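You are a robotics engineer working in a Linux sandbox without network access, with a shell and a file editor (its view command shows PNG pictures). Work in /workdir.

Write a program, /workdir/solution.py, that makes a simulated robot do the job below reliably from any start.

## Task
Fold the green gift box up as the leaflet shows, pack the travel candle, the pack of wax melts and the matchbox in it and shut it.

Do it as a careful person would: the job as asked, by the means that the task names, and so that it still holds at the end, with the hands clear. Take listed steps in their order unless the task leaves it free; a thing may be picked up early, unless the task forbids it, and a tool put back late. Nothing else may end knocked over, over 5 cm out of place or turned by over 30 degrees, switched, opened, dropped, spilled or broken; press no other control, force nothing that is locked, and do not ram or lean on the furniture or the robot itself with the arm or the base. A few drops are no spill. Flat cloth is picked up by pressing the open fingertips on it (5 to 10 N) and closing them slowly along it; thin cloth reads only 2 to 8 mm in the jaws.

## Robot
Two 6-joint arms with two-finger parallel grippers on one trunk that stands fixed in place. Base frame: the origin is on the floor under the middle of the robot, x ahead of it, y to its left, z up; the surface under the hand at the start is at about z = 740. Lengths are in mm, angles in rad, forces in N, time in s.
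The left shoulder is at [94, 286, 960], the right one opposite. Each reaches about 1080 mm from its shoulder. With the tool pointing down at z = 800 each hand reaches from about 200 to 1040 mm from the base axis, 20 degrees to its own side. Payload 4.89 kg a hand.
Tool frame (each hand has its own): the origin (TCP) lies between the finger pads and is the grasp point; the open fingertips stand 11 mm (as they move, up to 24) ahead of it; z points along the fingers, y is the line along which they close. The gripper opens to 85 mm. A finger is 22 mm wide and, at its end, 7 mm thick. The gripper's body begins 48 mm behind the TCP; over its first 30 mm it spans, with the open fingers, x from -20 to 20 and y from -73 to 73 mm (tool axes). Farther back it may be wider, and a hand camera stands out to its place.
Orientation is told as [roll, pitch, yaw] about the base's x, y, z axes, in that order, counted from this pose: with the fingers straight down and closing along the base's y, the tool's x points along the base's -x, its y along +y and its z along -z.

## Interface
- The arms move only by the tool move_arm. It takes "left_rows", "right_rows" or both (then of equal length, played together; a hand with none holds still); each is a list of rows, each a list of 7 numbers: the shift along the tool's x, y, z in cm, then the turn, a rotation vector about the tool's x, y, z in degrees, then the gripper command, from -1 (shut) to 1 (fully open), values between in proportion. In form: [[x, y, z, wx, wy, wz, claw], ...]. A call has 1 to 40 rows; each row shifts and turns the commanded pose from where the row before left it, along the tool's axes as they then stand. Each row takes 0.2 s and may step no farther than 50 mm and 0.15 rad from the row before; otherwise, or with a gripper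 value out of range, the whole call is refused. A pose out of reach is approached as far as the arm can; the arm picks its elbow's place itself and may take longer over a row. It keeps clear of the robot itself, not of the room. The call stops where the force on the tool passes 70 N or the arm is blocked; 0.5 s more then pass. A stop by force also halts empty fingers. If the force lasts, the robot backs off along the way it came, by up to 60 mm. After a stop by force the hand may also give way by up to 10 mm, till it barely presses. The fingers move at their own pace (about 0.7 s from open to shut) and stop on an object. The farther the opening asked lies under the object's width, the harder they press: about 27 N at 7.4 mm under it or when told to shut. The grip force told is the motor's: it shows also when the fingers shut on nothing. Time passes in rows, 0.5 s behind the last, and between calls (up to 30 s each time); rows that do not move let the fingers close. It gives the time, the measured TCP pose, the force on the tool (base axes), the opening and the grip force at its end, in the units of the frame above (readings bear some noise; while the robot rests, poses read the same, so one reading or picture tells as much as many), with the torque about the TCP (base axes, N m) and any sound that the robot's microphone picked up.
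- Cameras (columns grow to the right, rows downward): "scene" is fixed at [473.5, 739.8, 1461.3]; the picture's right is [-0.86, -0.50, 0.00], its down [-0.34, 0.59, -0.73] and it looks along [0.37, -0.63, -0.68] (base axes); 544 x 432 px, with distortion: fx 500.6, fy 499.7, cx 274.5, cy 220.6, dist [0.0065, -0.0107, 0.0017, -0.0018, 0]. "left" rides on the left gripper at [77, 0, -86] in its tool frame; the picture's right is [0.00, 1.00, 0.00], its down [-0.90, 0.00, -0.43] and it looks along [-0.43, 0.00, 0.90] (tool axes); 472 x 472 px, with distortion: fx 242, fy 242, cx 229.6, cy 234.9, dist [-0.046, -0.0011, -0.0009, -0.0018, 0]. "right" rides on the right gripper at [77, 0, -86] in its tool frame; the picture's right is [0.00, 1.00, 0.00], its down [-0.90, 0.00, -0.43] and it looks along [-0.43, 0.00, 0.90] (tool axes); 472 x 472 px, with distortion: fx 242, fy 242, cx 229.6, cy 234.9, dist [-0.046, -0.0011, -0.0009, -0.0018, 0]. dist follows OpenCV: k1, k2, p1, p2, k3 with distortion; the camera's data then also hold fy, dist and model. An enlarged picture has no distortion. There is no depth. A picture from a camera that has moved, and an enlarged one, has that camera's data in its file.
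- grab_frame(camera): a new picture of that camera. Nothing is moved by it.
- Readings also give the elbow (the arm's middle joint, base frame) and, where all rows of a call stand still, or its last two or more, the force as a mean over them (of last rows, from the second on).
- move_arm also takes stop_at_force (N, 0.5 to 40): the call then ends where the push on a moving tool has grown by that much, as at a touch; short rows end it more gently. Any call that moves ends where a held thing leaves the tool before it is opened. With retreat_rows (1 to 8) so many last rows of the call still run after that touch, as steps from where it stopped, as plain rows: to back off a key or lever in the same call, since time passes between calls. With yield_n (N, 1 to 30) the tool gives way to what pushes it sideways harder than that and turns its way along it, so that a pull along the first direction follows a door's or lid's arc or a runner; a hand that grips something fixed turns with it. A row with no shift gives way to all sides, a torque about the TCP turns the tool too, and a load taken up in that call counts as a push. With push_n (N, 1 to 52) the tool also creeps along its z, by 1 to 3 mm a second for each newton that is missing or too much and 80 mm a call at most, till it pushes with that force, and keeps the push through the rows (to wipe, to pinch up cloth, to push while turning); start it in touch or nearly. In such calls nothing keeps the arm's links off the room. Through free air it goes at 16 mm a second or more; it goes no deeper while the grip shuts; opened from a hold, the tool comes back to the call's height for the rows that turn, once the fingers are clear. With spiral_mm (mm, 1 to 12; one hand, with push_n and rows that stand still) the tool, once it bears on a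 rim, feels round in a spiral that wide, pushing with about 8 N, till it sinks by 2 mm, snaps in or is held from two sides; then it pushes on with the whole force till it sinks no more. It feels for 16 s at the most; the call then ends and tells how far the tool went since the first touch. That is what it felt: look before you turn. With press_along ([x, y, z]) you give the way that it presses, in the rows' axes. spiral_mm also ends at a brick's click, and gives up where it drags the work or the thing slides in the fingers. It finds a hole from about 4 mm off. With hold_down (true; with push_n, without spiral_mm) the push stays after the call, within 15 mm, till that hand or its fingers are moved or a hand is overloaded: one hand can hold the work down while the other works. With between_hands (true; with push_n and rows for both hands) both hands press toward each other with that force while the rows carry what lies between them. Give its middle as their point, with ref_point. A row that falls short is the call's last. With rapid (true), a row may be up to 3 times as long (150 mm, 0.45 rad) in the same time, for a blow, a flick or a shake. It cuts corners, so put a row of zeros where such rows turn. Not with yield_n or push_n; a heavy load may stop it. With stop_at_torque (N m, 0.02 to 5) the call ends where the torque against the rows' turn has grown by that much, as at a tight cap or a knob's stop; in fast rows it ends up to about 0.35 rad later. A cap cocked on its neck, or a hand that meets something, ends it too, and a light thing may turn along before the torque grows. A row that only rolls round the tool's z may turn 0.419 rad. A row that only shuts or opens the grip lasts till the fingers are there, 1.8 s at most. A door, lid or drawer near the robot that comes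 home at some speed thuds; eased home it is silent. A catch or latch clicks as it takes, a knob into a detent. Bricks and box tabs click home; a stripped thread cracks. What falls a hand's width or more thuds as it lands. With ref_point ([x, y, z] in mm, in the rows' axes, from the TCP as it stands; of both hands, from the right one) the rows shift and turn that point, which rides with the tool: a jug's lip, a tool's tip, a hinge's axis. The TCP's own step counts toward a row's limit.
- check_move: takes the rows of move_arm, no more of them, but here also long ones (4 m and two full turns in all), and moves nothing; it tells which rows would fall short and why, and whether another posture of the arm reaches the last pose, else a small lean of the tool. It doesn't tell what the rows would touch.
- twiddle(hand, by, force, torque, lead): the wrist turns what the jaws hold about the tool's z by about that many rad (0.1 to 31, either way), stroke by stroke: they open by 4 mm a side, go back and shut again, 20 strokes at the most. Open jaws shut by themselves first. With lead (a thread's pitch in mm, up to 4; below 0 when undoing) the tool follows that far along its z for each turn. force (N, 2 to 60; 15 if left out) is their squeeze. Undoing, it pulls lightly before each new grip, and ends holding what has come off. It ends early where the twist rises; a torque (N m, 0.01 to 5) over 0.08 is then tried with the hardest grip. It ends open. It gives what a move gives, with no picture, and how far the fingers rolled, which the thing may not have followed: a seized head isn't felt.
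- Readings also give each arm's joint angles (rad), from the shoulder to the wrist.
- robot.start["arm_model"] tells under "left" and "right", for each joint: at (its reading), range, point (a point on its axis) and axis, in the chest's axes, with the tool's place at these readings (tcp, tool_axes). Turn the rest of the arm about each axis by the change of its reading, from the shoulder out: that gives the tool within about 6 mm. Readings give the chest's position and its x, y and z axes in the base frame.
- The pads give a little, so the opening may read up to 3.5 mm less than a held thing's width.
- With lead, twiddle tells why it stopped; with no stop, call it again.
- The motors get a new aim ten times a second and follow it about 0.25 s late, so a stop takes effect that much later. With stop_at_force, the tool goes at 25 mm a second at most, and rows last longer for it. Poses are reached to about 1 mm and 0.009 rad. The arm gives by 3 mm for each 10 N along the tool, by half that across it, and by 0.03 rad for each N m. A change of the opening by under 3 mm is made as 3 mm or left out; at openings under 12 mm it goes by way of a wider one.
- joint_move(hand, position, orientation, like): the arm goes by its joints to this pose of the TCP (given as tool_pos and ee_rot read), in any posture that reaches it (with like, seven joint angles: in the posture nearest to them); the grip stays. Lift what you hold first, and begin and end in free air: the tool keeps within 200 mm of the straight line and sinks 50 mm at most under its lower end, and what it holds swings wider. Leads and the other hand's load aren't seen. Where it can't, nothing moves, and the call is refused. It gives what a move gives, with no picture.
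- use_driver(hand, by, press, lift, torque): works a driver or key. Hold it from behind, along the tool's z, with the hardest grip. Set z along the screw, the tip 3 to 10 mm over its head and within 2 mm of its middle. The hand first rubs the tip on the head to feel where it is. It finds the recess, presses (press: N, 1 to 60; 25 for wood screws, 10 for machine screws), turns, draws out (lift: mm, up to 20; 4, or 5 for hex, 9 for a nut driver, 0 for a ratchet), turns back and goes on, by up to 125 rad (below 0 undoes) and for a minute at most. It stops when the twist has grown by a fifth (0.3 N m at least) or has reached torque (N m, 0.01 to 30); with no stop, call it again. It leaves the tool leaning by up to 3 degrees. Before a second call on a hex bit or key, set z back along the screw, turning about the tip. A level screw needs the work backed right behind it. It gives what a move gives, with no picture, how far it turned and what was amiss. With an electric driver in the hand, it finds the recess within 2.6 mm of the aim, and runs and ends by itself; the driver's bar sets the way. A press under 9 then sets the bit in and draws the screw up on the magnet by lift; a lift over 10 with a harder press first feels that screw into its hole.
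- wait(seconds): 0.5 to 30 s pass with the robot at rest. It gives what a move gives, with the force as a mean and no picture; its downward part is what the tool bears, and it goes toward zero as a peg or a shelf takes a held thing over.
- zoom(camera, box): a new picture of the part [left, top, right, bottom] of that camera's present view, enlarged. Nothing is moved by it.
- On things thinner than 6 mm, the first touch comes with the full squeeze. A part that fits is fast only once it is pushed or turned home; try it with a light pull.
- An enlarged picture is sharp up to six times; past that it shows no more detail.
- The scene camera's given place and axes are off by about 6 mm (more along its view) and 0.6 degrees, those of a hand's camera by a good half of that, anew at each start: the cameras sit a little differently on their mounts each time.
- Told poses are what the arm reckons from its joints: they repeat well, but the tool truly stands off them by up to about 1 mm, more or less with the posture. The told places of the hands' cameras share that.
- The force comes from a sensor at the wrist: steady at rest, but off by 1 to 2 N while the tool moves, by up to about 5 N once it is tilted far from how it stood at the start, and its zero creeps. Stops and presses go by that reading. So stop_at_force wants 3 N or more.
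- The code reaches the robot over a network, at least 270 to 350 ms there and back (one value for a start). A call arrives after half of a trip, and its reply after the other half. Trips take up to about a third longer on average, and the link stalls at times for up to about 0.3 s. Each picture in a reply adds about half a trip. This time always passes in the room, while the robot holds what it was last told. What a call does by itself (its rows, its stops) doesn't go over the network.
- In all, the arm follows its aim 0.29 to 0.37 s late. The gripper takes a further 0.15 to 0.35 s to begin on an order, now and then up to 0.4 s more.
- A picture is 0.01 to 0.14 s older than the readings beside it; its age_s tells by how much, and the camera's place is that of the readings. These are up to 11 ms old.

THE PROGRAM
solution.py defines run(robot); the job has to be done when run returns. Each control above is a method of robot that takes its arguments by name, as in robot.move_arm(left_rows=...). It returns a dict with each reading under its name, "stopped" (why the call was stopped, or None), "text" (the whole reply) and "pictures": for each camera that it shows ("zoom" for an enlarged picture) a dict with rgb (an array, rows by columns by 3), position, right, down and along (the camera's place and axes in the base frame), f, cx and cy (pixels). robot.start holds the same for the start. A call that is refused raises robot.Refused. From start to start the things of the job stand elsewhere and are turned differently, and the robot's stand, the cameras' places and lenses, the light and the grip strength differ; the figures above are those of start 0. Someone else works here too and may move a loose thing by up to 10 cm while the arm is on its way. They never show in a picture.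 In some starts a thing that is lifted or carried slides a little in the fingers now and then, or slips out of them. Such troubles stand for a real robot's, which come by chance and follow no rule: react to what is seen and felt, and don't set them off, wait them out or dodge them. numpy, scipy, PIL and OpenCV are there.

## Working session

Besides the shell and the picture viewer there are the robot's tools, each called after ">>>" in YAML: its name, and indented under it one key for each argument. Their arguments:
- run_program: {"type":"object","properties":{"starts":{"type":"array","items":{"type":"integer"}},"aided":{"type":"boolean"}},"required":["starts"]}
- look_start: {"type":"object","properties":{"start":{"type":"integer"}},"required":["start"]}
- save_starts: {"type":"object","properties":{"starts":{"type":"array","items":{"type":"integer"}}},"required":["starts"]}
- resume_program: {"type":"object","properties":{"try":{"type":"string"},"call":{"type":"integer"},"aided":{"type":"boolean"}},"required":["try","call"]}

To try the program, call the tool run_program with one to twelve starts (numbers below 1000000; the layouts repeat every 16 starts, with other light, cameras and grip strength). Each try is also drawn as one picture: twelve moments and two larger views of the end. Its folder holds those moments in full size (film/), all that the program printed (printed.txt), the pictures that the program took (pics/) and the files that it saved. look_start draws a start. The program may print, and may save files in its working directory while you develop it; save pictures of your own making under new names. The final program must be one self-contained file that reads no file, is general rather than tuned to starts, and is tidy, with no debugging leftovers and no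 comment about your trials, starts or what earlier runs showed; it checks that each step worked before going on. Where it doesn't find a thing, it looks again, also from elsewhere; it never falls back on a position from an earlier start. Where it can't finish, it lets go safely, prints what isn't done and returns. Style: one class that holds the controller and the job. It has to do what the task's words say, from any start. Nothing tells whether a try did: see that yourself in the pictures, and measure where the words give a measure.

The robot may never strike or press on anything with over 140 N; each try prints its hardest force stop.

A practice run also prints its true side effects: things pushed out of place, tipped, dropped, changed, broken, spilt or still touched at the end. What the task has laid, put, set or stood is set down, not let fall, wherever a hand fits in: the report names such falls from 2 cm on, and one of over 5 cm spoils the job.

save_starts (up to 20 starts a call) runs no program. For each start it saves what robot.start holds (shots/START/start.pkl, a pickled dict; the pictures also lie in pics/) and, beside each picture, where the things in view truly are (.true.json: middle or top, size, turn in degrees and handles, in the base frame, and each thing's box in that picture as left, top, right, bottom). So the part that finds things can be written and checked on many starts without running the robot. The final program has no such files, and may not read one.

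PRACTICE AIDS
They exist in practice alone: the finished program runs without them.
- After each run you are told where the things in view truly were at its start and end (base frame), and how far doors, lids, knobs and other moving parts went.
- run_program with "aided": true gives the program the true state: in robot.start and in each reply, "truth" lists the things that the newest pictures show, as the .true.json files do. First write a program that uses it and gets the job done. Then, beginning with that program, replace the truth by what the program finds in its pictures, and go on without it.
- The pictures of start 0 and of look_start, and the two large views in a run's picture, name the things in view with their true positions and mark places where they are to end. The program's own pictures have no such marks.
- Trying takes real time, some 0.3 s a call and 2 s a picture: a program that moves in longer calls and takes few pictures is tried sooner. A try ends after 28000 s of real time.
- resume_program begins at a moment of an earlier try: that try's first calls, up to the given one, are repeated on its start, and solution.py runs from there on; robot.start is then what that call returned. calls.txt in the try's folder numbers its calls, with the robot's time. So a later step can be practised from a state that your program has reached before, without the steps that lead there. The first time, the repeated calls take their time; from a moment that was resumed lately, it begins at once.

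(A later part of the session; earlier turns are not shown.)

```bash
cd /workdir && sed -n 1,420p job.py
```

```text
"""Folds a roll-end gift box from its flat blank, packs three things in it and shuts it."""
import itertools
import re

import cv2
import numpy as np
from scipy.optimize import least_squares
from scipy.spatial import cKDTree
from scipy.spatial.transform import Rotation

HANDS = ("left", "right")
SIDE = {"left": -1, "right": 1}
OTHER = {"left": "right", "right": "left"}
TOOL_DOWN = np.diag([-1.0, 1.0, -1.0])
X, Y, UP = np.eye(3)
TABLE_Z = 740.0
# The upper corner of the kitchen counter, with some margin, from the near left corner of the table's top.
COUNTER = np.array([177.0, -328.0, 185.0])

# The left arm; the right one is its mirror image.
ARM_BASE, UPPER_ARM, FOREARM, NECK, HAND = np.array([60.0, 420.0, 960.0]), 425.0, 392.0, 100.0, 242.0
SHOULDER_INSET, FOREARM_INSET, WRIST_INSET = 138.0, 7.0, 134.0
JOINT_LOW, JOINT_HIGH = np.array([[-2.9, -1.6, 0.22, -1.1, 0.3, -3.0], [2.9, 1.9, 2.75, 4.7, 2.84, 3.0]])
LEVERS = np.array([850.0, 850.0, 600.0, 300.0, 270.0, 100.0])
HAND_CAMERA = np.array([77.0, 0.0, -86.0])
# Where the parts begin in the row of balls that encloses an arm.
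FIRST_WRIST_BALL, FIRST_HAND_BALL, FIRST_GRIPPER_BALL, FIRST_FINGER_BALL = 17, 24, 30, 38

# The things in packing order: length, width, height, where each is set down and how far it is then pushed aside.
CANDLE, MELTS, MATCHBOX = "travel candle", "pack of wax melts", "matchbox"
THINGS = {
    CANDLE: dict(size=(56, 56, 26), place=(18, 12), push=(27, 5), bite=11, offset=0),
    MELTS: dict(size=(72, 40, 18), place=(-26, 4), push=(-26, 0), bite=11, offset=0),
    MATCHBOX: dict(size=(56, 36, 17), place=(-4, -14), push=None, bite=9, offset=4),
}

LABEL = 47.0

# The box, in its own frame: origin under the middle of its floor, x to the right, y towards the lid.
CARD = 1.5
HALF_X, HALF_Y, WALL = 90.7, 53.6, 60.0
EAR_X, WING_X, RIM = 88.4, 82.5, 4.7
LID_Y, TUCK_Y, BALANCE_Y = 113.6, 218.1, 57.0
OVERHANG, KNEE = 28.0, 32.0
STAGES = ("edge", "tipping", "ears", "first wall", "second wall", "closing")


def both_halves(half):
    return half + [(-x, y) for x, y in reversed(half)]


def strip(x0, y0, x1, y1):
    return [(x0, -y0), (x1, -y1), (x1, y1), (x0, y0)]


def blank_panels():
    """For each panel of the flat blank: the panel it hangs on, a point on its crease, the way it points, its outline."""
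    ear = [(EAR_X, 56.5), (133, 56.5), (137, 60), (137, 97.5), (113.5, 111.5), (EAR_X, 112.5)]
    wing = [(WING_X, 114.5), (95, 118), (105, 123.5), (122, 141), (135.5, 159), (135.5, 195), (WING_X, 214)]
    tuck = [(78.5, TUCK_Y), (78.5, 252), (76, 262), (68, 270.5), (57, 273.5)]
    panels = {
        "floor": (None, (0, 0), (0, 1), both_halves([(HALF_X, -HALF_Y), (HALF_X, HALF_Y)])),
        "front": ("floor", (0, -HALF_Y), (0, -1), both_halves([(EAR_X, -HALF_Y), (EAR_X, -113), (10, -113), (7, -105)])),
        "back": ("floor", (0, HALF_Y), (0, 1), both_halves([(EAR_X, HALF_Y), (EAR_X, LID_Y)])),
        "lid": ("back", (0, LID_Y), (0, 1), both_halves([(83.5, LID_Y), (83.5, TUCK_Y)])),
        "tuck": ("lid", (0, TUCK_Y), (0, 1), both_halves(tuck)),
    }
    for hand, side in SIDE.items():
        for name, parent, crease, outline in [
                ("front ear", "front", EAR_X, [(x, -y) for x, y in ear]), ("back ear", "back", EAR_X, ear),
                ("outer", "floor", HALF_X, strip(HALF_X, 54.5, 150.8, 54.5)),
                ("rim", hand + " outer", 150.8, strip(150.8, 54.5, 155.5, 52)),
                ("inner", hand + " rim", 155.5, strip(155.5, 51.5, 215, 48.5)), ("wing", "lid", WING_X, wing)]:
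            panels[f"{hand} {name}"] = parent, (side * crease, 0), (side, 0), [(side * x, y) for x, y in outline]
    return panels


PANELS = blank_panels()


def vec(*values):
    return np.array(values, float)


def unit(v):
    return np.asarray(v, float) / np.linalg.norm(v, axis=-1, keepdims=True)


def dot(a, b):
    return np.sum(a * b, axis=-1)


def sin(degrees):
    return np.sin(np.radians(degrees))


def cos(degrees):
    return np.cos(np.radians(degrees))


def wrap(degrees):
    return (degrees + 180) % 360 - 180


def turn(axis, degrees):
    return cv2.Rodrigues(unit(axis) * np.radians(degrees))[0]


def rigid(position=(0, 0, 0), axes=np.eye(3)):
    pose = np.eye(4)
    pose[:3, :3], pose[:3, 3] = axes, position
    return pose


def flat(x, y, heading=0.0, z=0.0):
    return rigid((x, y, z), turn(UP, heading))


def hinge(point, axis, degrees):
    """The motion that turns space about a line."""
    axes = turn(axis, degrees)
    return rigid(np.asarray(point, float) - axes @ point, axes)


def carry(pose, points):
    return np.asarray(points, float) @ pose[:3, :3].T + pose[:3, 3]


def within(frame, pose):
    """A pose as seen from a frame."""
    return np.linalg.solve(frame, pose)


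def shifted(pose, by):
    return rigid(by) @ pose


def backed(pose, by):
    return pose @ rigid((0, 0, -by))


def heading_of(pose):
    return np.degrees(np.arctan2(pose[1, 0], pose[0, 0]))


def gap(a, b):
    return np.linalg.norm(a[:3, 3] - b[:3, 3])


def turn_between(a, b):
    return Rotation.from_matrix(a[:3, :3].T @ b[:3, :3]).as_rotvec()


def blend(a, b, share):
    return rigid(a[:3, 3] + share * (b[:3, 3] - a[:3, 3]), a[:3, :3] @ cv2.Rodrigues(share * turn_between(a, b))[0])


def tip_ahead(opening):
    """How far the fingertips stand ahead of the tool's origin."""
    return np.interp(opening, [0, 20, 40, 60, 85], [24, 24, 22.2, 18.6, 11])


def tool(tip, along, camera, opening=0.0, finger=None):
    """The tool pose that points along `along`, camera to the side of `camera`, with `tip` between the
    fingertips or, given `finger`, at the inner edge of the fingertip that lies on that side."""
    z = unit(along)
    x = unit(np.asarray(camera, float) - z * (z @ camera))
    y = np.cross(z, x)
    origin = np.asarray(tip, float) - tip_ahead(opening) * z
    if finger is not None:
        origin = origin - np.sign(y @ finger) * y * opening / 2
    return rigid(origin, np.column_stack([x, y, z]))


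def touching(panel, spot, along, camera):
    """The pose of a shut hand whose fingertips touch the outer face of a panel at `spot` (as on the flat blank)."""
    pose = tool((0, 0, 0), along, camera)
    corners = carry(pose, [(x * sx, y * sy, z) for sx in (-1, 1) for sy in (-1, 1)
                           for x, y, z in ((11, 0, 24), (11, 5.8, 24), (7, 13, 17.5))])
    inward = panel[:3, 2]
    depth = corners @ inward
    weights = np.exp((depth - depth.max()) / 2.5)
    contact = weights @ corners / weights.sum()
    contact += inward * (depth.max() - contact @ inward)
    return shifted(pose, carry(panel, (*spot, 0)) - contact)


def folded(name, angles):
    """Where a panel of the flat blank goes when the creases stand at `angles`."""
    parent, crease, (dx, dy), _ = PANELS[name]
    if parent is None:
        return np.eye(4)
    return folded(parent, angles) @ hinge((*crease, CARD / 2), (dy, -dx, 0), angles.get(name, 0.0))


def outline_of(name):
    return np.array([(x, y, CARD / 2) for x, y in PANELS[name][3]])


def edge_points(name, spacing):
    """Points along a panel's outline, and the outline's direction at each."""
    points, ways, corners = [], [], outline_of(name)
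    for a, b in zip(corners, np.roll(corners, -1, 0)):
        count = max(1, round(np.linalg.norm(b - a) / spacing))
        points += [a + (b - a) * (k + 0.5) / count for k in range(count)]
        ways += [unit(b - a)] * count
    return np.array(points), np.array(ways)


def face_points(name):
    """Points all over a panel."""
    edge = edge_points(name, 12)[0]
    return np.vstack([edge.mean(0) + share * (edge - edge.mean(0)) for share in (1.0, 0.7, 0.35)])


EDGES = {name: edge_points(name, 5) for name in PANELS}
FACES = {name: face_points(name) for name in PANELS}


def card_points(angles):
    return np.vstack([carry(folded(name, angles), points) for name, points in FACES.items()])


def top_points(name):
    """Points all over a thing's top, in the frame of its middle."""
    points = grid(np.linspace(-0.5, 0.5, 11), np.linspace(-0.5, 0.5, 11), 0.5).reshape(-1, 3)
    if name == CANDLE:
        points[:, :2] *= 0.5 / np.maximum(0.5, np.hypot(*points[:, :2].T))[:, None]
    return points * THINGS[name]["size"]


def solve_arm(hand, poses):
    """The elbow-up joint angles for tool poses; a row of NaN for a pose out of reach."""
    poses = np.reshape(poses, (-1, 4, 4)) * vec(1, -SIDE[hand], 1, 1)[:, None]
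    x, z = poses[:, :3, 0], poses[:, :3, 2]
    wrist = poses[:, :3, 3] - HAND * z - ARM_BASE
    with np.errstate(invalid="ignore"):
        bearing = np.arctan2(wrist[:, 1], wrist[:, 0]) + np.arcsin(WRIST_INSET / np.hypot(wrist[:, 0], wrist[:, 1]))
        out = np.outer(np.cos(bearing), X) + np.outer(np.sin(bearing), Y)
        across = np.cross(UP, out)
        neck = unit(np.cross(z, across))
        far, high = dot(wrist - NECK * neck, out), (wrist - NECK * neck)[:, 2]
        elbow = np.arccos((far ** 2 + high ** 2 - UPPER_ARM ** 2 - FOREARM ** 2) / (2 * UPPER_ARM * FOREARM))
        shoulder = np.arctan2(far, high) - np.arctan2(FOREARM * np.sin(elbow), UPPER_ARM + FOREARM * np.cos(elbow))
        joints = np.column_stack([-bearing, shoulder, elbow, shoulder + elbow + np.arctan2(neck[:, 2], dot(neck, out)),
                                  np.arccos(-dot(z, across)), np.arctan2(dot(np.cross(neck, x), z), -dot(neck, x))])
    joints[~((joints > JOINT_LOW) & (joints < JOINT_HIGH)).all(1)] = np.nan
    return joints


def place_arm(hand, joints, opening=85.0):
    """The tool poses at these joint angles, and for each the balls (x, y, z, radius) that enclose the arm."""
    bearing, shoulder, elbow, pitch, tilt, roll = np.reshape(joints, (-1, 6)).T[:, :, None]
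    out = np.cos(bearing) * X - np.sin(bearing) * Y
    across = np.cross(UP, out)
    start = ARM_BASE - SHOULDER_INSET * across
    bend = start + UPPER_ARM * (np.sin(shoulder) * out + np.cos(shoulder) * UP)
    inner_bend = bend + (SHOULDER_INSET - FOREARM_INSET) * across
    end = inner_bend + FOREARM * (np.sin(shoulder + elbow) * out + np.cos(shoulder + elbow) * UP)
    nape = end - (WRIST_INSET - FOREARM_INSET) * across
    neck = np.cos(pitch - shoulder - elbow) * out + np.sin(pitch - shoulder - elbow) * UP
    z = np.sin(tilt) * np.cross(across, neck) - np.cos(tilt) * across
    x = np.sin(roll) * np.cross(z, neck) - np.cos(roll) * neck
    y, tcp = np.cross(z, x), nape + NECK * neck + HAND * z
    links = [(start, bend, 62, 6), (bend - 20 * across, inner_bend, 62, 3), (inner_bend, end, 48, 8),
             (end + 15 * across, nape, 45, 4), (nape - 20 * neck, nape + NECK * neck, 45, 3),
             (tcp - 275 * z, tcp - 100 * z, 43, 6), (tcp - 35 * x - 102 * z, tcp + 78 * x - 100 * z, 24, 4),
             (tcp - 50 * y - 66 * z, tcp + 50 * y - 66 * z, 25, 4)]
    for way in (-1, 1):
        tip = tcp + way * (opening / 2 + 3) * y + (tip_ahead(opening) - 10) * z
        links.append((tip, tip + way * 7 * y - 42 * z, 13, 3))
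    mirror = vec(1, -SIDE[hand], 1)
    balls = np.concatenate([np.dstack([np.linspace(a, b, count, axis=1) * mirror, np.full((len(a), count), radius)])
                            for a, b, radius, count in links], axis=1)
    poses = np.tile(np.eye(4), (len(tcp), 1, 1))
    poses[:, :3] = np.stack([x * mirror, np.cross(z * mirror, x * mirror), z * mirror, tcp * mirror], axis=2)
    return poses, balls


def swept(hand, poses):
    """The balls that enclose the arm at any of these tool poses."""
    balls = place_arm(hand, solve_arm(hand, poses))[1].reshape(-1, 4)
    return balls[~np.isnan(balls[:, 0])]


def as_balls(points, radius):
    return np.c_[points, np.full(len(points), radius)]


def room_between(balls, others):
    """For each posture of an arm, the least distance to any of the other balls."""
    others = np.reshape(others, (-1, 4))
    apart = np.linalg.norm(balls[:, :, None, :3] - others[:, :3], axis=3) - balls[:, :, None, 3] - others[:, 3]
    return apart.min(axis=(1, 2))


def reachable(hand, poses):
    return not np.isnan(solve_arm(hand, poses)).any()


def camera_pose(picture):
    return rigid(picture["position"], np.column_stack([picture[axis] for axis in ("right", "down", "along")]))


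def is_card(colour):
    return (colour[..., 0] < -0.17) & (colour[..., 1] < -0.08)


def is_wood(colour):
    red, blue, value = np.moveaxis(colour, -1, 0)
    return (red > 0) & (red < 0.6) & (blue < -0.25) & (value > 30) & (red - blue > np.interp(value, [80, 180], [0.6, 0.42]))


def is_thing(name, colour, shade):
    """The melts are purple, the matchbox is red, and the candle tin has a white label on top. In the shade all is
    darker and warmer."""
    red, blue, value = np.moveaxis(colour, -1, 0)
    if name == MELTS:
        return (red > 0.08) & (blue > 0.18 - shade) & (value > 40 - 50 * shade)
    if name == MATCHBOX:
        return (red > 0.58 + shade / 2) & (blue > -0.5 - shade) & (red + blue > 0.3) & (value > 50 - 80 * shade)
    return (red > -0.09) & (red < 0.17 + shade) & (blue > -0.27 - shade) & (blue < 0.11) & (value > 105 - 250 * shade)


def grid(xs, ys, z=0.0):
    return np.dstack([*np.meshgrid(xs, ys), np.full((len(ys), len(xs)), z)])


def disc(radius):
    return cv2.getStructuringElement(cv2.MORPH_ELLIPSE, (2 * round(radius) + 1,) * 2)


# Hand poses in the box's frame.

def table_pin(hand, panel):
    """Shut fingertips just over the floor or the tuck flap of the flat card, the hand leaning to its own side."""
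    x, y, lean = {"floor": (55, 22, -0.2), "tuck": (62, 255, 0.3)}[panel]
    return tool((SIDE[hand] * x, y, 7), (-0.8 * SIDE[hand], -lean, -1), -Y)


def front_grip(hand, angle=90.0, tipped=0.0):
    """The hand holds the front wall at `angle`, with the floor `tipped` about its back crease."""
    side = SIDE[hand]
    grip = tool((35 * side, -HALF_Y - 23, CARD / 2), (-side * sin(25), cos(25), 0), side * X)
    return hinge((0, HALF_Y, CARD / 2), -X, tipped) @ folded("front", {"front": angle}) @ grip


def tipping_path(hand):
    """The floor is tipped over until the back crease is folded far enough to stay up."""
    return [shifted(front_grip(hand, 50 - 68 * tipped / 140, tipped), (1 + sin(tipped)) * UP) for tipped in range(0, 141, 10)]


def ear_path(hand, wall):
    """The fingertips sweep an ear round to 160 degrees, from where it springs back to a right angle."""
    side, way = SIDE[hand], {"front": -1, "back": 1}[wall]
    name, path = f"{hand} {wall} ear", []
    for angle in range(-35, 161, 15):
        if wall == "back":
            # The hand turns its narrow side to the lid's wing, which swings forward with the back wall.
            stand, lean = 60, np.interp(angle, [0, 80, 130, 160], [0.1, -0.65, -0.65, -0.55])
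            out, roll = np.interp(angle, [70, 130], [1.15, 0.8]), np.interp(angle, [15, 120], [0, 85])
        else:
            stand, lean, out, roll = 90, np.interp(angle, [0, 160], [0.2, -0.1]), 0.45, 0
        panel = folded(name, {wall: stand, name: angle})
        pose = touching(panel, (side * (EAR_X + 36), way * (HALF_Y + 26)), (-side * out, -way * lean, -1),
                        (side * cos(roll), -sin(roll), 0))
        path.append(shifted(pose, UP * max(0.0, 17 - carry(pose, (0, 0, 24))[2])))
    return [shifted(path[0], (side * 50, 0, 40) if wall == "back" else 70 * UP)] + path


def ear_grip(hand, angle):
    """The hand holds the back wall at `angle` by its ear."""
    side, name = SIDE[hand], hand + " back ear"
    grip = tool((side * (EAR_X + 22), HALF_Y + 26, CARD / 2), (-side * sin(34), -cos(34), 0), side * X)
    return folded(name, {"back": angle, name: 90}) @ grip


def tilting_motions(towards, swing):
    """The box is tilted over the crease of a side wall, which then stands off the table. A hand that would run out
    of reach swings the box round meanwhile."""
    side = SIDE[towards]
    return [flat(0, 0, -side * swing * share, 1) @ hinge((side * HALF_X, 0, 0), side * Y, 55 * share)
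            for share in np.linspace(0, 1, 6)]


def side_wall_path(hand):
    """The fingertips go under the side wall and push it upright. They slide down it only once it is steep, or its
    edge would catch under the finger's knuckle."""
    side, path = SIDE[hand], []
    for outer, curl, spot in [(12, 0, 262), (12, 0, 200), (30, 2, 200), (48, 4, 200), (64, 8, 197), (76, 8, 184), (83, 3, 162),
                              (88, 0, 142), (91, 0, 134)]:
        angles = {hand + " outer": outer, hand + " rim": curl, hand + " inner": curl}
        panel = folded(hand + (" inner" if spot > 155 else " outer"), angles)
        path.append(touching(panel, (side * spot, 0), (-side * sin(48), 0, -cos(48)), -Y))
    path[0][2, 3] = path[1][2, 3] = path[1][2, 3] + 3
    return path


def rolling_path(hand):
    """Poses and openings: one finger rolls the inner wall over while the other backs the outer wall."""
    side, path = SIDE[hand], []
    for outer, curl in [(42, 0), (56, 2), (70, 12), (82, 22), (88, 30)] + [(90, c) for c in (38, 45, 52, 59, 66, 72)]:
        angles = {hand + " outer": outer, hand + " rim": curl, hand + " inner": curl}
        tip = carry(folded(hand + " inner", angles), (side * np.interp(curl, [45, 60], [199, 204]), -4, 0))
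        tilt = np.interp(curl, [45, 72], [48, 0])
        opening = max((HALF_X + CARD / 2 - side * tip[0]) / cos(tilt), 58 if curl < 45 else 0)
        path.append((tool(tip, (-side * sin(tilt), 0, -cos(tilt)), -Y, opening, UP - side * X), opening))
    return path


def pinching_path(hand):
    """The jaws bring the inner wall against the outer one. Pushed higher up, it would jam on the floor."""
    side = SIDE[hand]
    return [(tool((side * (HALF_X + CARD / 2), -4, height), -UP, -Y, opening, side * X), opening)
            for opening, height in ((29, 14.5), (24, 11.5), (20, 10), (16, 10), (12, 10.5), (6, 11.5))]


def wall_grip(hand, height=26.0):
    """The hand holds a finished side wall."""
    return tool((SIDE[hand] * (HALF_X - RIM / 2), -12, height), (0, sin(22), -cos(22)), -Y)
```

```bash
cd /workdir && sed -n 420,830p job.py
```

```text
    return tool((SIDE[hand] * (HALF_X - RIM / 2), -12, height), (0, sin(22), -cos(22)), -Y)


def rim_press(hand):
    """The fingertips rest on a side wall's rim, over the inner wall."""
    side = SIDE[hand]
    return tool((side * (HALF_X - 3.2), -16, 62.5), (0, sin(8), -cos(8)), side * X)


def rim_hold(hand):
    """The fingertips rest on a side wall's outer edge and lean out, which leaves the lid room to pass."""
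    side = SIDE[hand]
    return tool((side * (HALF_X + 6.2), -12, 59.2), (-side * sin(25), 0, -cos(25)), side * X)


def thing_grip(name, heading=0.0, lean=10.0):
    """Pose and opening of a hand that holds a thing, in the frame of the thing's middle. As they are left out,
    `heading` and `lean` give the grip for packing."""
    thing = THINGS[name]
    length, width, height = thing["size"]
    across = length if heading % 180 else width
    tip = (thing["offset"] * (across == width), 0, max(height - thing["bite"], 3 + 11 * abs(sin(lean))) - height / 2)
    return flat(0, 0, heading) @ tool(tip, (-sin(lean), 0, -cos(lean)), X, across), across


def thing_grips(name, leans, step):
    return [thing_grip(name, heading, lean) for lean in leans for heading in range(0, 360, 30 if name == CANDLE else step)]


def packing_grips(name):
    return thing_grips(name, (10,), 180)


def packing_path(name, place=None):
    """The thing comes in over the front wall, under the lid's overhang, and down to its place."""
    x, y, z = place or (*THINGS[name]["place"], 0)
    pose = flat(x, y, -90, CARD + THINGS[name]["size"][2] / 2) @ thing_grip(name)[0]
    return [shifted(pose, by) for by in ((0, -35 - y, 90), (0, -max(0, y), 62), (0, 0, z + 8), (0, 0, z))]


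def pushing_path(name):
    """One open finger pushes the thing aside, while the hand tilts to keep the other clear of the wall."""
    thing = THINGS[name]
    (x, y), (dx, dy), (_, width, height) = thing["place"], thing["push"], thing["size"]
    side, lean = np.sign(dx), turn(X, 10)
    return [tool((x - side * (width / 2 + 3.5 * (tilt == 0)) + dx * share, y + dy * share,
                  CARD + height - thing["bite"] + 2 * share),
                 lean @ (side * sin(tilt) * X - cos(tilt) * UP), lean @ -Y, width + 7, -side * X)
            for share, tilt in ((0, 0), (0, 9), (0.25, 16), (0.5, 22), (0.75, 27), (1, 31))]


def wing_path(hand):
    """The fingertips sweep a wing of the upright lid round, from where it springs back to a right angle."""
    side, name, path = SIDE[hand], hand + " wing", []
    for angle in range(-28, 153, 15):
        lean = np.interp(angle, [0, 60, 120], [0.4, -0.1, -0.7])
        path.append(touching(folded(name, {"back": 87, name: angle}), (side * (WING_X + 42), LID_Y + 48),
                             (-side * 1.2, -lean, -1), side * X))
    return [shifted(path[0], (side * 50, 0, 30))] + path


def tuck_fork(hand, lid, tuck):
    """The jaws straddle the tuck flap. Towards the end they reach its crease, where they push the lid back."""
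    spot = (SIDE[hand] * 45, TUCK_Y + np.interp(tuck, [0, 90], [20, 7]), CARD / 2)
    slope = max(27, 93 - lid - tuck)
    return tool(carry(folded("tuck", {"back": 87, "lid": lid, "tuck": tuck}), spot), (0, cos(slope), -sin(slope)), SIDE[hand] * X)


def tuck_path(hand, lid=0.0, tuck=0.0):
    """The jaws fold the tuck flap to a right angle, and bend the lid back meanwhile."""
    return [tuck_fork(hand, *angles) for angles in np.linspace((lid, tuck), (-24, 90), 8)]


def curling_path(hand, lid=0.0, tuck=55.0):
    """The front finger bears on the tuck flap, curls it against the lid's spring, and leads it down behind the front
    wall, while the rear finger takes the lid along."""
    path = []
    for lid, tuck, lean in ((lid, tuck, 5), (max(lid, 18), tuck + 4, 8), (max(lid, 30), 68, 10), (max(lid, 36), 80, 14),
                            (max(lid, 39), 95, 17), (41, 110, 15), (43, 120, 8), (51, 120, 16), (59, 120, 24), (66, 118, 32)):
        tip = carry(folded("tuck", {"back": 90, "lid": lid, "tuck": tuck}), (SIDE[hand] * 30, TUCK_Y + 30, 0))
        path.append(tool(tip, (0, sin(lean), -cos(lean)), SIDE[hand] * X, KNEE, -Y))
    return [shifted(path[0], 30 * UP)] + path


def lid_path(hand):
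    """The hand turns about its rear finger, so that the front one lifts off the tuck flap, and pushes the lid down."""
    path = []
    for lid, lean in ((67, 20), (68, 5), (69, -10), (70, -20), (78, -20), (86, -16)):
        tip = carry(folded("lid", {"back": 90, "lid": lid}), (SIDE[hand] * 30, TUCK_Y - 24, 0))
        path.append(tool(tip, (0, sin(lean), -cos(lean)), SIDE[hand] * X, KNEE, Y))
    return path


def poses_of(path):
    return np.array([step[0] if isinstance(step, tuple) else step for step in path])


def moved(frame, path):
    return [(frame @ step[0], step[1]) if isinstance(step, tuple) else frame @ step for step in path]


# What the two hands do at the same time, stage by stage, for choosing where the box is to lie.

def edge_stage(holder):
    grip, pin = front_grip(holder, 30), table_pin(OTHER[holder], "floor")
    return [{holder: [backed(grip, 45), grip, front_grip(holder, 50)], OTHER[holder]: [shifted(pin, 30 * UP), pin]}]


def tipping_stage(holder):
    pin = table_pin(OTHER[holder], "tuck")
    return [{holder: tipping_path(holder), OTHER[holder]: [shifted(pin, 30 * UP), pin]}]


def ear_stage(holder):
    scenes = [{holder: [front_grip(holder, 10, 80), front_grip(holder, 142)]},
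              {hand: [front_grip(hand), backed(front_grip(hand), 55)] for hand in HANDS}]
    return scenes + [{OTHER[hand]: [front_grip(OTHER[hand])], hand: ear_path(hand, "back") + ear_path(hand, "front")}
                     for hand in HANDS]


def first_wall_stage(hand, swing):
    other = OTHER[hand]
    return [{other: [motion @ front_grip(other) for motion in tilting_motions(hand, swing)]},
            {other: [front_grip(other)], hand: side_wall_path(hand)},
            {other: [backed(ear_grip(other, 62), 50), ear_grip(other, 62), ear_grip(other, 89)]},
            {other: [ear_grip(other, 89)], hand: rolling_path(hand) + [backed(wall_grip(hand), 55)]}]


def second_wall_stage(hand):
    other = OTHER[hand]
    return [{other: [motion @ wall_grip(other) for motion in tilting_motions(hand, 0)]},
            {other: [wall_grip(other)], hand: side_wall_path(hand) + rolling_path(hand)}]


def closing_stage(closer):
    holder = OTHER[closer]
    return [{closer: [backed(wall_grip(closer), 60), wall_grip(closer)], holder: wing_path(holder)},
            {holder: [backed(wall_grip(holder), 60), wall_grip(holder)],
             closer: wing_path(closer) + tuck_path(closer) + [backed(tuck_fork(closer, *angles), 50) for angles in ((0, 0), (8, 52))]},
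            {holder: [shifted(rim_hold(holder), 40 * UP), rim_hold(holder)],
             closer: curling_path(closer) + lid_path(closer)},
            {closer: [pose for name in THINGS for pose in packing_path(name)]},
            *({hand: [shifted(rim_press(hand), 30 * UP)]} for hand in HANDS)]


class GiftBoxJob:
    """A step that fails for good raises RuntimeError."""

    def __init__(self, robot):
        self.robot = robot
        self.now = robot.start
        self.aim = {hand: self.pose(hand) for hand in HANDS}
        self.jaw = {hand: min(85.0, self.now[hand + "_opening"]) for hand in HANDS}
        self.busy, self.yielding = set(), set()
        self.load = dict.fromkeys(HANDS)
        self.clicks = 0
        self.mount = {camera: np.eye(4) for camera in ("scene", *HANDS)}
        self.calibrated = False
        self.first_pictures = robot.start["pictures"]
        self.on_hand = {hand: within(self.pose(hand), camera_pose(self.first_pictures[hand])) for hand in HANDS}
        # Until the table is seen, all that lies ahead at its height counts as solid.
        self.table, self.ends, self.clutter = flat(300, 0, -90, TABLE_Z), vec(-700, 700), None
        self.box, self.angles = None, {}
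        self.things, self.packed, self.snags = {}, [], 0
        self.places, self.holder, self.closer, self.swing = {}, None, None, None

    # ------------------------------------------------------------------ moving

    def pose(self, hand):
        axes = Rotation.from_euler("xyz", self.now[hand + "_ee_rot"]).as_matrix() @ TOOL_DOWN
        return rigid(self.now[hand + "_tool_pos"], axes)

    def joints(self, hand):
        return np.delete(self.now[hand + "_joint angles"], 2)

    def arm(self, hand):
        return place_arm(hand, self.joints(hand), self.jaw[hand])[1]

    def go(self, hand, *path, step=30.0, twist=0.12, **options):
        """Moves through poses or (pose, opening) pairs; None stands still for a row.
        Returns whether the end was reached without a touch or the loss of the load."""
        goals, pose, opening = [], self.aim[hand], self.jaw[hand]
        for entry in path:
            goal, width = entry if isinstance(entry, tuple) else (entry, opening)
            goal = pose if goal is None else goal
            need = max(gap(pose, goal) / step, np.linalg.norm(turn_between(pose, goal)) / twist)
            count = max(1, int(np.ceil(need - 1e-6)))
            goals += [(blend(pose, goal, k / count), opening + (width - opening) * k / count) for k in range(1, count + 1)]
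            pose, opening = goal, width
        if hand not in self.yielding:
            self.make_way(OTHER[hand], swept(hand, [pose for pose, _ in goals[::-2]]))
        for first in range(0, len(goals), 40):
            stopped, row = self.send(hand, goals[first:first + 40], options)
            if not stopped:
                continue
            if "left the tool" in stopped:
                # Card that slides off the pads counts as lost, too.
                rest = goals[first + row - 1:]
                return not self.load[hand] and self.go(hand, *rest, step=step * 1.05, twist=twist * 1.05, **options)
            if "stop_at_force" in options:
                return False
            raise RuntimeError(f"the {hand} hand was {stopped}")
        return True

    def send(self, hand, goals, options):
        """Plays up to 40 rows and keeps track of the commanded pose. Returns why and in which row it stopped."""
        poses = [self.aim[hand]] + [pose for pose, _ in goals]
        rows = [[*map(float, within(a, b)[:3, 3] / 10), *map(float, np.degrees(turn_between(a, b))),
                 float(np.clip(opening / 42.5 - 1, -1, 1))] for a, (b, opening) in zip(poses, goals)]
        self.take_reply(self.robot.move_arm(**{hand + "_rows": rows}, **options))
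        stopped, at, row = self.now["stopped"], self.pose(hand), len(goals)
        self.aim[hand] = poses[-1]
        if stopped:
            named = re.search(r"row (\d+)", stopped)
            row = min(int(named.group(1)), row) if named else 1
            a, line = poses[row - 1], poses[row][:3, 3] - poses[row - 1][:3, 3]
            on_line = "row's line" in stopped and line @ line > 0.01
            self.aim[hand] = shifted(a, line * ((at - a)[:3, 3] @ line) / (line @ line)) if on_line else at
        elif hand + " hand out of reach" in self.now["text"]:
            self.aim[hand] = at
        elif "push_n" in options:
            self.aim[hand] = rigid(at[:3, 3] - 5 * UP, poses[-1][:3, :3])
        self.jaw[hand] = goals[row - 1][1]
        return stopped, row

    def take_reply(self, reply):
        self.now = reply
        self.clicks += sum(sounds.count("click") for sounds in re.findall(r"heard:(.*)", reply["text"]))

    def settle(self, hand):
        """In free air, the commanded pose is the measured one."""
        at = self.pose(hand)
        self.aim[hand] = blend(self.aim[hand], at, 1.0 if gap(at, self.aim[hand]) > 1.6 else 0.3)

    def set_jaw(self, hand, opening):
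        self.go(hand, (None, opening), None, None)

    def withdraw(self, hand, by=55.0, up=0.0, opening=None):
        if opening is not None:
            self.set_jaw(hand, opening)
        self.go(hand, shifted(backed(self.aim[hand], by), up * UP))
        self.settle(hand)
        self.busy.discard(hand)

    def press(self, hand, newtons, *path, **options):
        """Presses down on what lies under the fingertips, along a path if one is given."""
        down = self.aim[hand][:3, :3].T @ -UP
        return self.go(hand, *(path or [None] * 5), push_n=newtons, press_along=down.tolist(), **options)

    def wait(self, seconds):
        self.take_reply(self.robot.wait(seconds=seconds))

    def room(self, balls, near=()):
        """For each posture, the arm's least distance to the furniture, the robot's beam and the points `near`."""
        radius, index = balls[..., 3], np.arange(balls.shape[1])
        x, y, z = np.moveaxis(carry(np.linalg.inv(self.table), balls[..., :3]), -1, 0)
        inside = np.minimum(x - self.ends[0], self.ends[1] - x)
        apart = [np.linalg.norm(np.maximum(0, [-inside, -y, z]), axis=0) + 25 * (radius < 20),
                 np.linalg.norm(np.maximum(0, np.dstack([x - self.ends[0], y, z]) - COUNTER), axis=2),
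                 np.where(index >= FIRST_WRIST_BALL, np.hypot(*np.maximum(0, [balls[..., 0] - 175, balls[..., 2] - 798])), np.inf),
                 np.where(index >= FIRST_HAND_BALL, inside + 60, np.inf)]
        if self.clutter is not None:
            apart.append(np.hypot(self.clutter.query(np.dstack([x, y]))[0], np.maximum(0, z - 290)))
        if len(near):
            apart.append(cKDTree(near).query(balls[..., :3], distance_upper_bound=200)[0] - 25 * (index < FIRST_HAND_BALL))
        return (np.min(apart, axis=0) - radius).min(1)

    def loose_points(self, without=None):
        """Points on the card and on the things that lie about."""
        points = [] if self.box is None else [carry(self.box, card_points(self.angles))]
        points += [carry(pose, top_points(name)) for name, pose in self.things.items() if name != without]
        return np.vstack(points + [np.zeros((0, 3))])

    def route(self, hand, goal, opening, beside):
        """Postures that lead to the goal clear of everything, `beside` being the other arm; or None."""
        def ways_out(pose):
            inward = unit(ARM_BASE * (1, -SIDE[hand], 0) - pose[:3, 3] * (1, 1, 0))
            joints = solve_arm(hand, [shifted(backed(pose, back), up * UP + pull * inward) for back, up, pull in (
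                (0, 0, 0), (60, 0, 0), (0, 60, 0), (0, 140, 0), (0, 230, 0), (60, 100, 0), (0, 70, 70), (0, 170, 130))])
            return joints[~np.isnan(joints[:, 0])]

        def postures(corners):
            return np.vstack([corners[:1]] + [np.linspace(a, b, int(abs(b - a) @ LEVERS / 25) + 2)[1:]
                                              for a, b in zip(corners, corners[1:])])

        def is_clear(joints):
            poses, balls = place_arm(hand, joints, max(opening, self.jaw[hand]))
            if self.load[hand]:
                balls = np.hstack([balls, np.c_[poses[:, :3] @ (0, 0, 24, 1), np.full(len(poses), 38)][:, None]])
            room = self.room(balls, near)
            gone = np.r_[0, np.cumsum(np.linalg.norm(np.diff(balls[:, FIRST_HAND_BALL:, :3], axis=0), axis=2).max(1))]

            def enough(room):
                return (room > np.minimum(22, np.minimum(room[0] + gone / 5, room[-1] + (gone[-1] - gone) / 5)) - 4).all()
            return enough(room) and (beside is None or enough(room_between(balls, beside)))

        start, end, near = self.joints(hand), solve_arm(hand, goal)[0], self.loose_points(self.load[hand])
        pairs = list(itertools.product([start, *ways_out(self.aim[hand])[1:]], ways_out(goal)))
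        random = np.random.default_rng(0)
        detours = [(a, (a + b) / 2 + random.normal(0, 0.35, 6) * (1, 1, 1, 1, 0.6, 0.3), b)
                   for a, b in (pairs[k] for k in random.integers(len(pairs), size=250))]
        for choices in (pairs, [way for way in detours if ((way[1] > JOINT_LOW) & (way[1] < JOINT_HIGH)).all()]):
            for corners in sorted((np.array([start, *via, end]) for via in choices),
                                  key=lambda corners: (abs(np.diff(corners, axis=0)) @ LEVERS).sum()):
                if is_clear(postures(corners)):
                    return [postures(leg) for leg in zip(corners, corners[1:]) if abs(leg[1] - leg[0]).max() > 0.01]
        return None

    def travel(self, hand, goal, opening=None, then=()):
        """Goes to a pose by a clear way. An idle other arm first makes way for this and for the poses `then`."""
        opening = self.jaw[hand] if opening is None else opening
        other, ahead = OTHER[hand], solve_arm(hand, poses_of([goal, *then]))
        if np.isnan(ahead).any():
            raise RuntimeError(f"the {hand} hand cannot reach its work")
        if other not in self.busy:
            legs = self.route(hand, goal, opening, None) or []
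            self.make_way(other, place_arm(hand, np.vstack([ahead] + [leg[::3] for leg in legs]))[1])
        legs = self.route(hand, goal, opening, self.arm(other))
        if legs is None:
            raise RuntimeError(f"the {hand} hand has no clear way")
        return self.follow(hand, legs, goal, opening)

    def follow(self, hand, legs, goal, opening):
        path, step = [], 30 if self.load[hand] else 45
        for leg in legs:
            poses = place_arm(hand, leg)[0]
            rows = np.cumsum([0] + [max(gap(a, b) / step, np.linalg.norm(turn_between(a, b)) / 0.13)
                                    for a, b in zip(poses, poses[1:])])
            marks = np.interp(np.linspace(0, rows[-1], int(rows[-1] * 1.05) + 2)[1:], rows, np.arange(len(leg)))
            path += [*place_arm(hand, leg[0] + np.outer(marks / (len(leg) - 1), leg[-1] - leg[0]))[0], None]
        path = path[:-2] + [goal, goal]
        path = path[:len(path) // 2] + [(pose, opening) for pose in path[len(path) // 2:]]
        arrived = self.go(hand, *path, step=step, twist=0.13)
        if arrived and gap(self.pose(hand), goal) > 12:
            raise RuntimeError(f"the {hand} hand did not arrive")
        self.settle(hand)
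        if arrived and gap(self.aim[hand], goal) > 1.5:
            return self.go(hand, goal)
        return arrived

    def make_way(self, hand, balls):
        """Moves an idle arm out of the way of the other arm's coming postures."""
        if hand in self.busy or not len(balls) or room_between(self.arm(hand), balls)[0] > 15:
            return
        spots = itertools.product(np.arange(self.ends[0] + 180, self.ends[1], 70), (-220, -140, -60, 40, 160, 280), (200, 300, 420))
        joints = solve_arm(hand, [tool(spot, -UP, ARM_BASE * (1, -SIDE[hand], 1) - spot) for spot in carry(self.table, list(spots))])
        joints = joints[joints[:, 2] > 0.5]
        rests, arms = place_arm(hand, joints)
        near, beside = self.loose_points(), self.arm(OTHER[hand])
        for margin in (70, 25):
            roomy = (k for k in np.argsort(abs(joints - self.joints(hand)) @ LEVERS) if min(
                room_between(arms[[k]], balls), room_between(arms[[k]], beside), self.room(arms[[k]], near) + 30) > margin)
            for k in itertools.islice(roomy, 0, 24, 3):
                legs = self.route(hand, rests[k], self.jaw[hand], beside)
                if legs is not None:
                    self.yielding.add(hand)
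                    self.follow(hand, legs, rests[k], self.jaw[hand])
                    self.yielding.clear()
                    return


    # ------------------------------------------------------------------ seeing

    def view(self, camera, picture=None):
        """A picture, with how much redder and bluer than green, and how bright, each pixel is. The arms are
        blacked out."""
        picture = picture or self.robot.grab_frame(camera=camera)["pictures"][camera]
        light = np.log(cv2.GaussianBlur(picture["rgb"].astype(np.float32), (0, 0), 0.7) + 8)
        colour = np.dstack([light[..., 0] - light[..., 1], light[..., 2] - light[..., 1], np.exp(light.max(2))])
        view = dict(picture, camera=camera, colour=colour, told=camera_pose(picture))
        around = np.array([(cos(a) * cos(b), sin(a) * cos(b), sin(b)) for a in range(0, 360, 45) for b in (-60, 0, 60)])
        for hand in HANDS:
            for ball in self.arm(hand)[0, :FIRST_HAND_BALL if hand == camera else FIRST_FINGER_BALL]:
                shell = ball[:3] + around * (ball[3] * 1.15 + 4)
                if carry(np.linalg.inv(view["told"]), shell)[:, 2].min() > 15:
                    cv2.fillConvexPoly(colour, cv2.convexHull(np.int32(self.project(view, shell))), (0, 0, 0))
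        return view

    def close_up(self, camera, target, radius):
        """An enlarged view of what lies within `radius` of the target."""
        picture = self.first_pictures[camera]
        told = camera_pose(picture) if camera == "scene" else self.pose(camera) @ self.on_hand[camera]
        middle = self.project(dict(picture, camera=camera, told=told), target)
        half, size = picture["f"] * radius / np.linalg.norm(target - told[:3, 3]), vec(*picture["rgb"].shape[1::-1])
        half = np.minimum(half, size / 2)
        middle = np.clip(middle, half, size - half)
        box = [int(edge) for edge in np.r_[middle - half, middle + half]]
        return self.view(camera, self.robot.zoom(camera=camera, box=box)["pictures"]["zoom"])

    def look(self, hand, target, radius, way, distance, camera=(0, 0, 0)):
        """A close-up of the target from about `distance` away in the direction `way`, if it can be with the camera on
        the hand's side `camera`; None if the hand gets nowhere near."""
        ways = np.array([unit(way)] + [(cos(a) * cos(up), sin(a) * cos(up), sin(up))
                                       for up in (25, 38, 51, 64, 77) for a in range(0, 360, 20 + 20 * (up > 70))])
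        poses, costs = [], []
        for towards, share in itertools.product(ways[ways @ ways[0] > 0.4], (1, 0.8, 1.3)):
            aimed = tool((0, 0, 0), -towards, X + 0.1 * Y)[:3, :3]
            for roll in range(0, 360, 30):
                axes = aimed @ turn(UP, roll)
                poses.append(rigid(target + towards * distance * share - axes @ HAND_CAMERA, axes))
                costs.append(5 * np.linalg.norm(towards - ways[0]) + 4 * abs(share - 1) - 3 * axes[:, 0] @ camera)
        joints = solve_arm(hand, poses)
        costs = np.where(joints[:, 2] > 0.4, costs + abs(joints - self.joints(hand)) @ LEVERS / 700, np.inf)
        near, beside, tries = self.loose_points(), self.arm(OTHER[hand]), 0
        for k in np.argsort(costs)[:min(400, np.isfinite(costs).sum())]:
            arm = place_arm(hand, joints[k], self.jaw[hand])[1]
            sight = as_balls(np.linspace(carry(poses[k], HAND_CAMERA), target, 8)[:-2], 20)
            hindered = OTHER[hand] in self.busy and min(room_between(arm, beside) - 25, room_between(beside, sight)) < 0
            if self.room(arm, near) > 30 and not hindered and tries < 4:
                try:
                    self.travel(hand, poses[k])
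```

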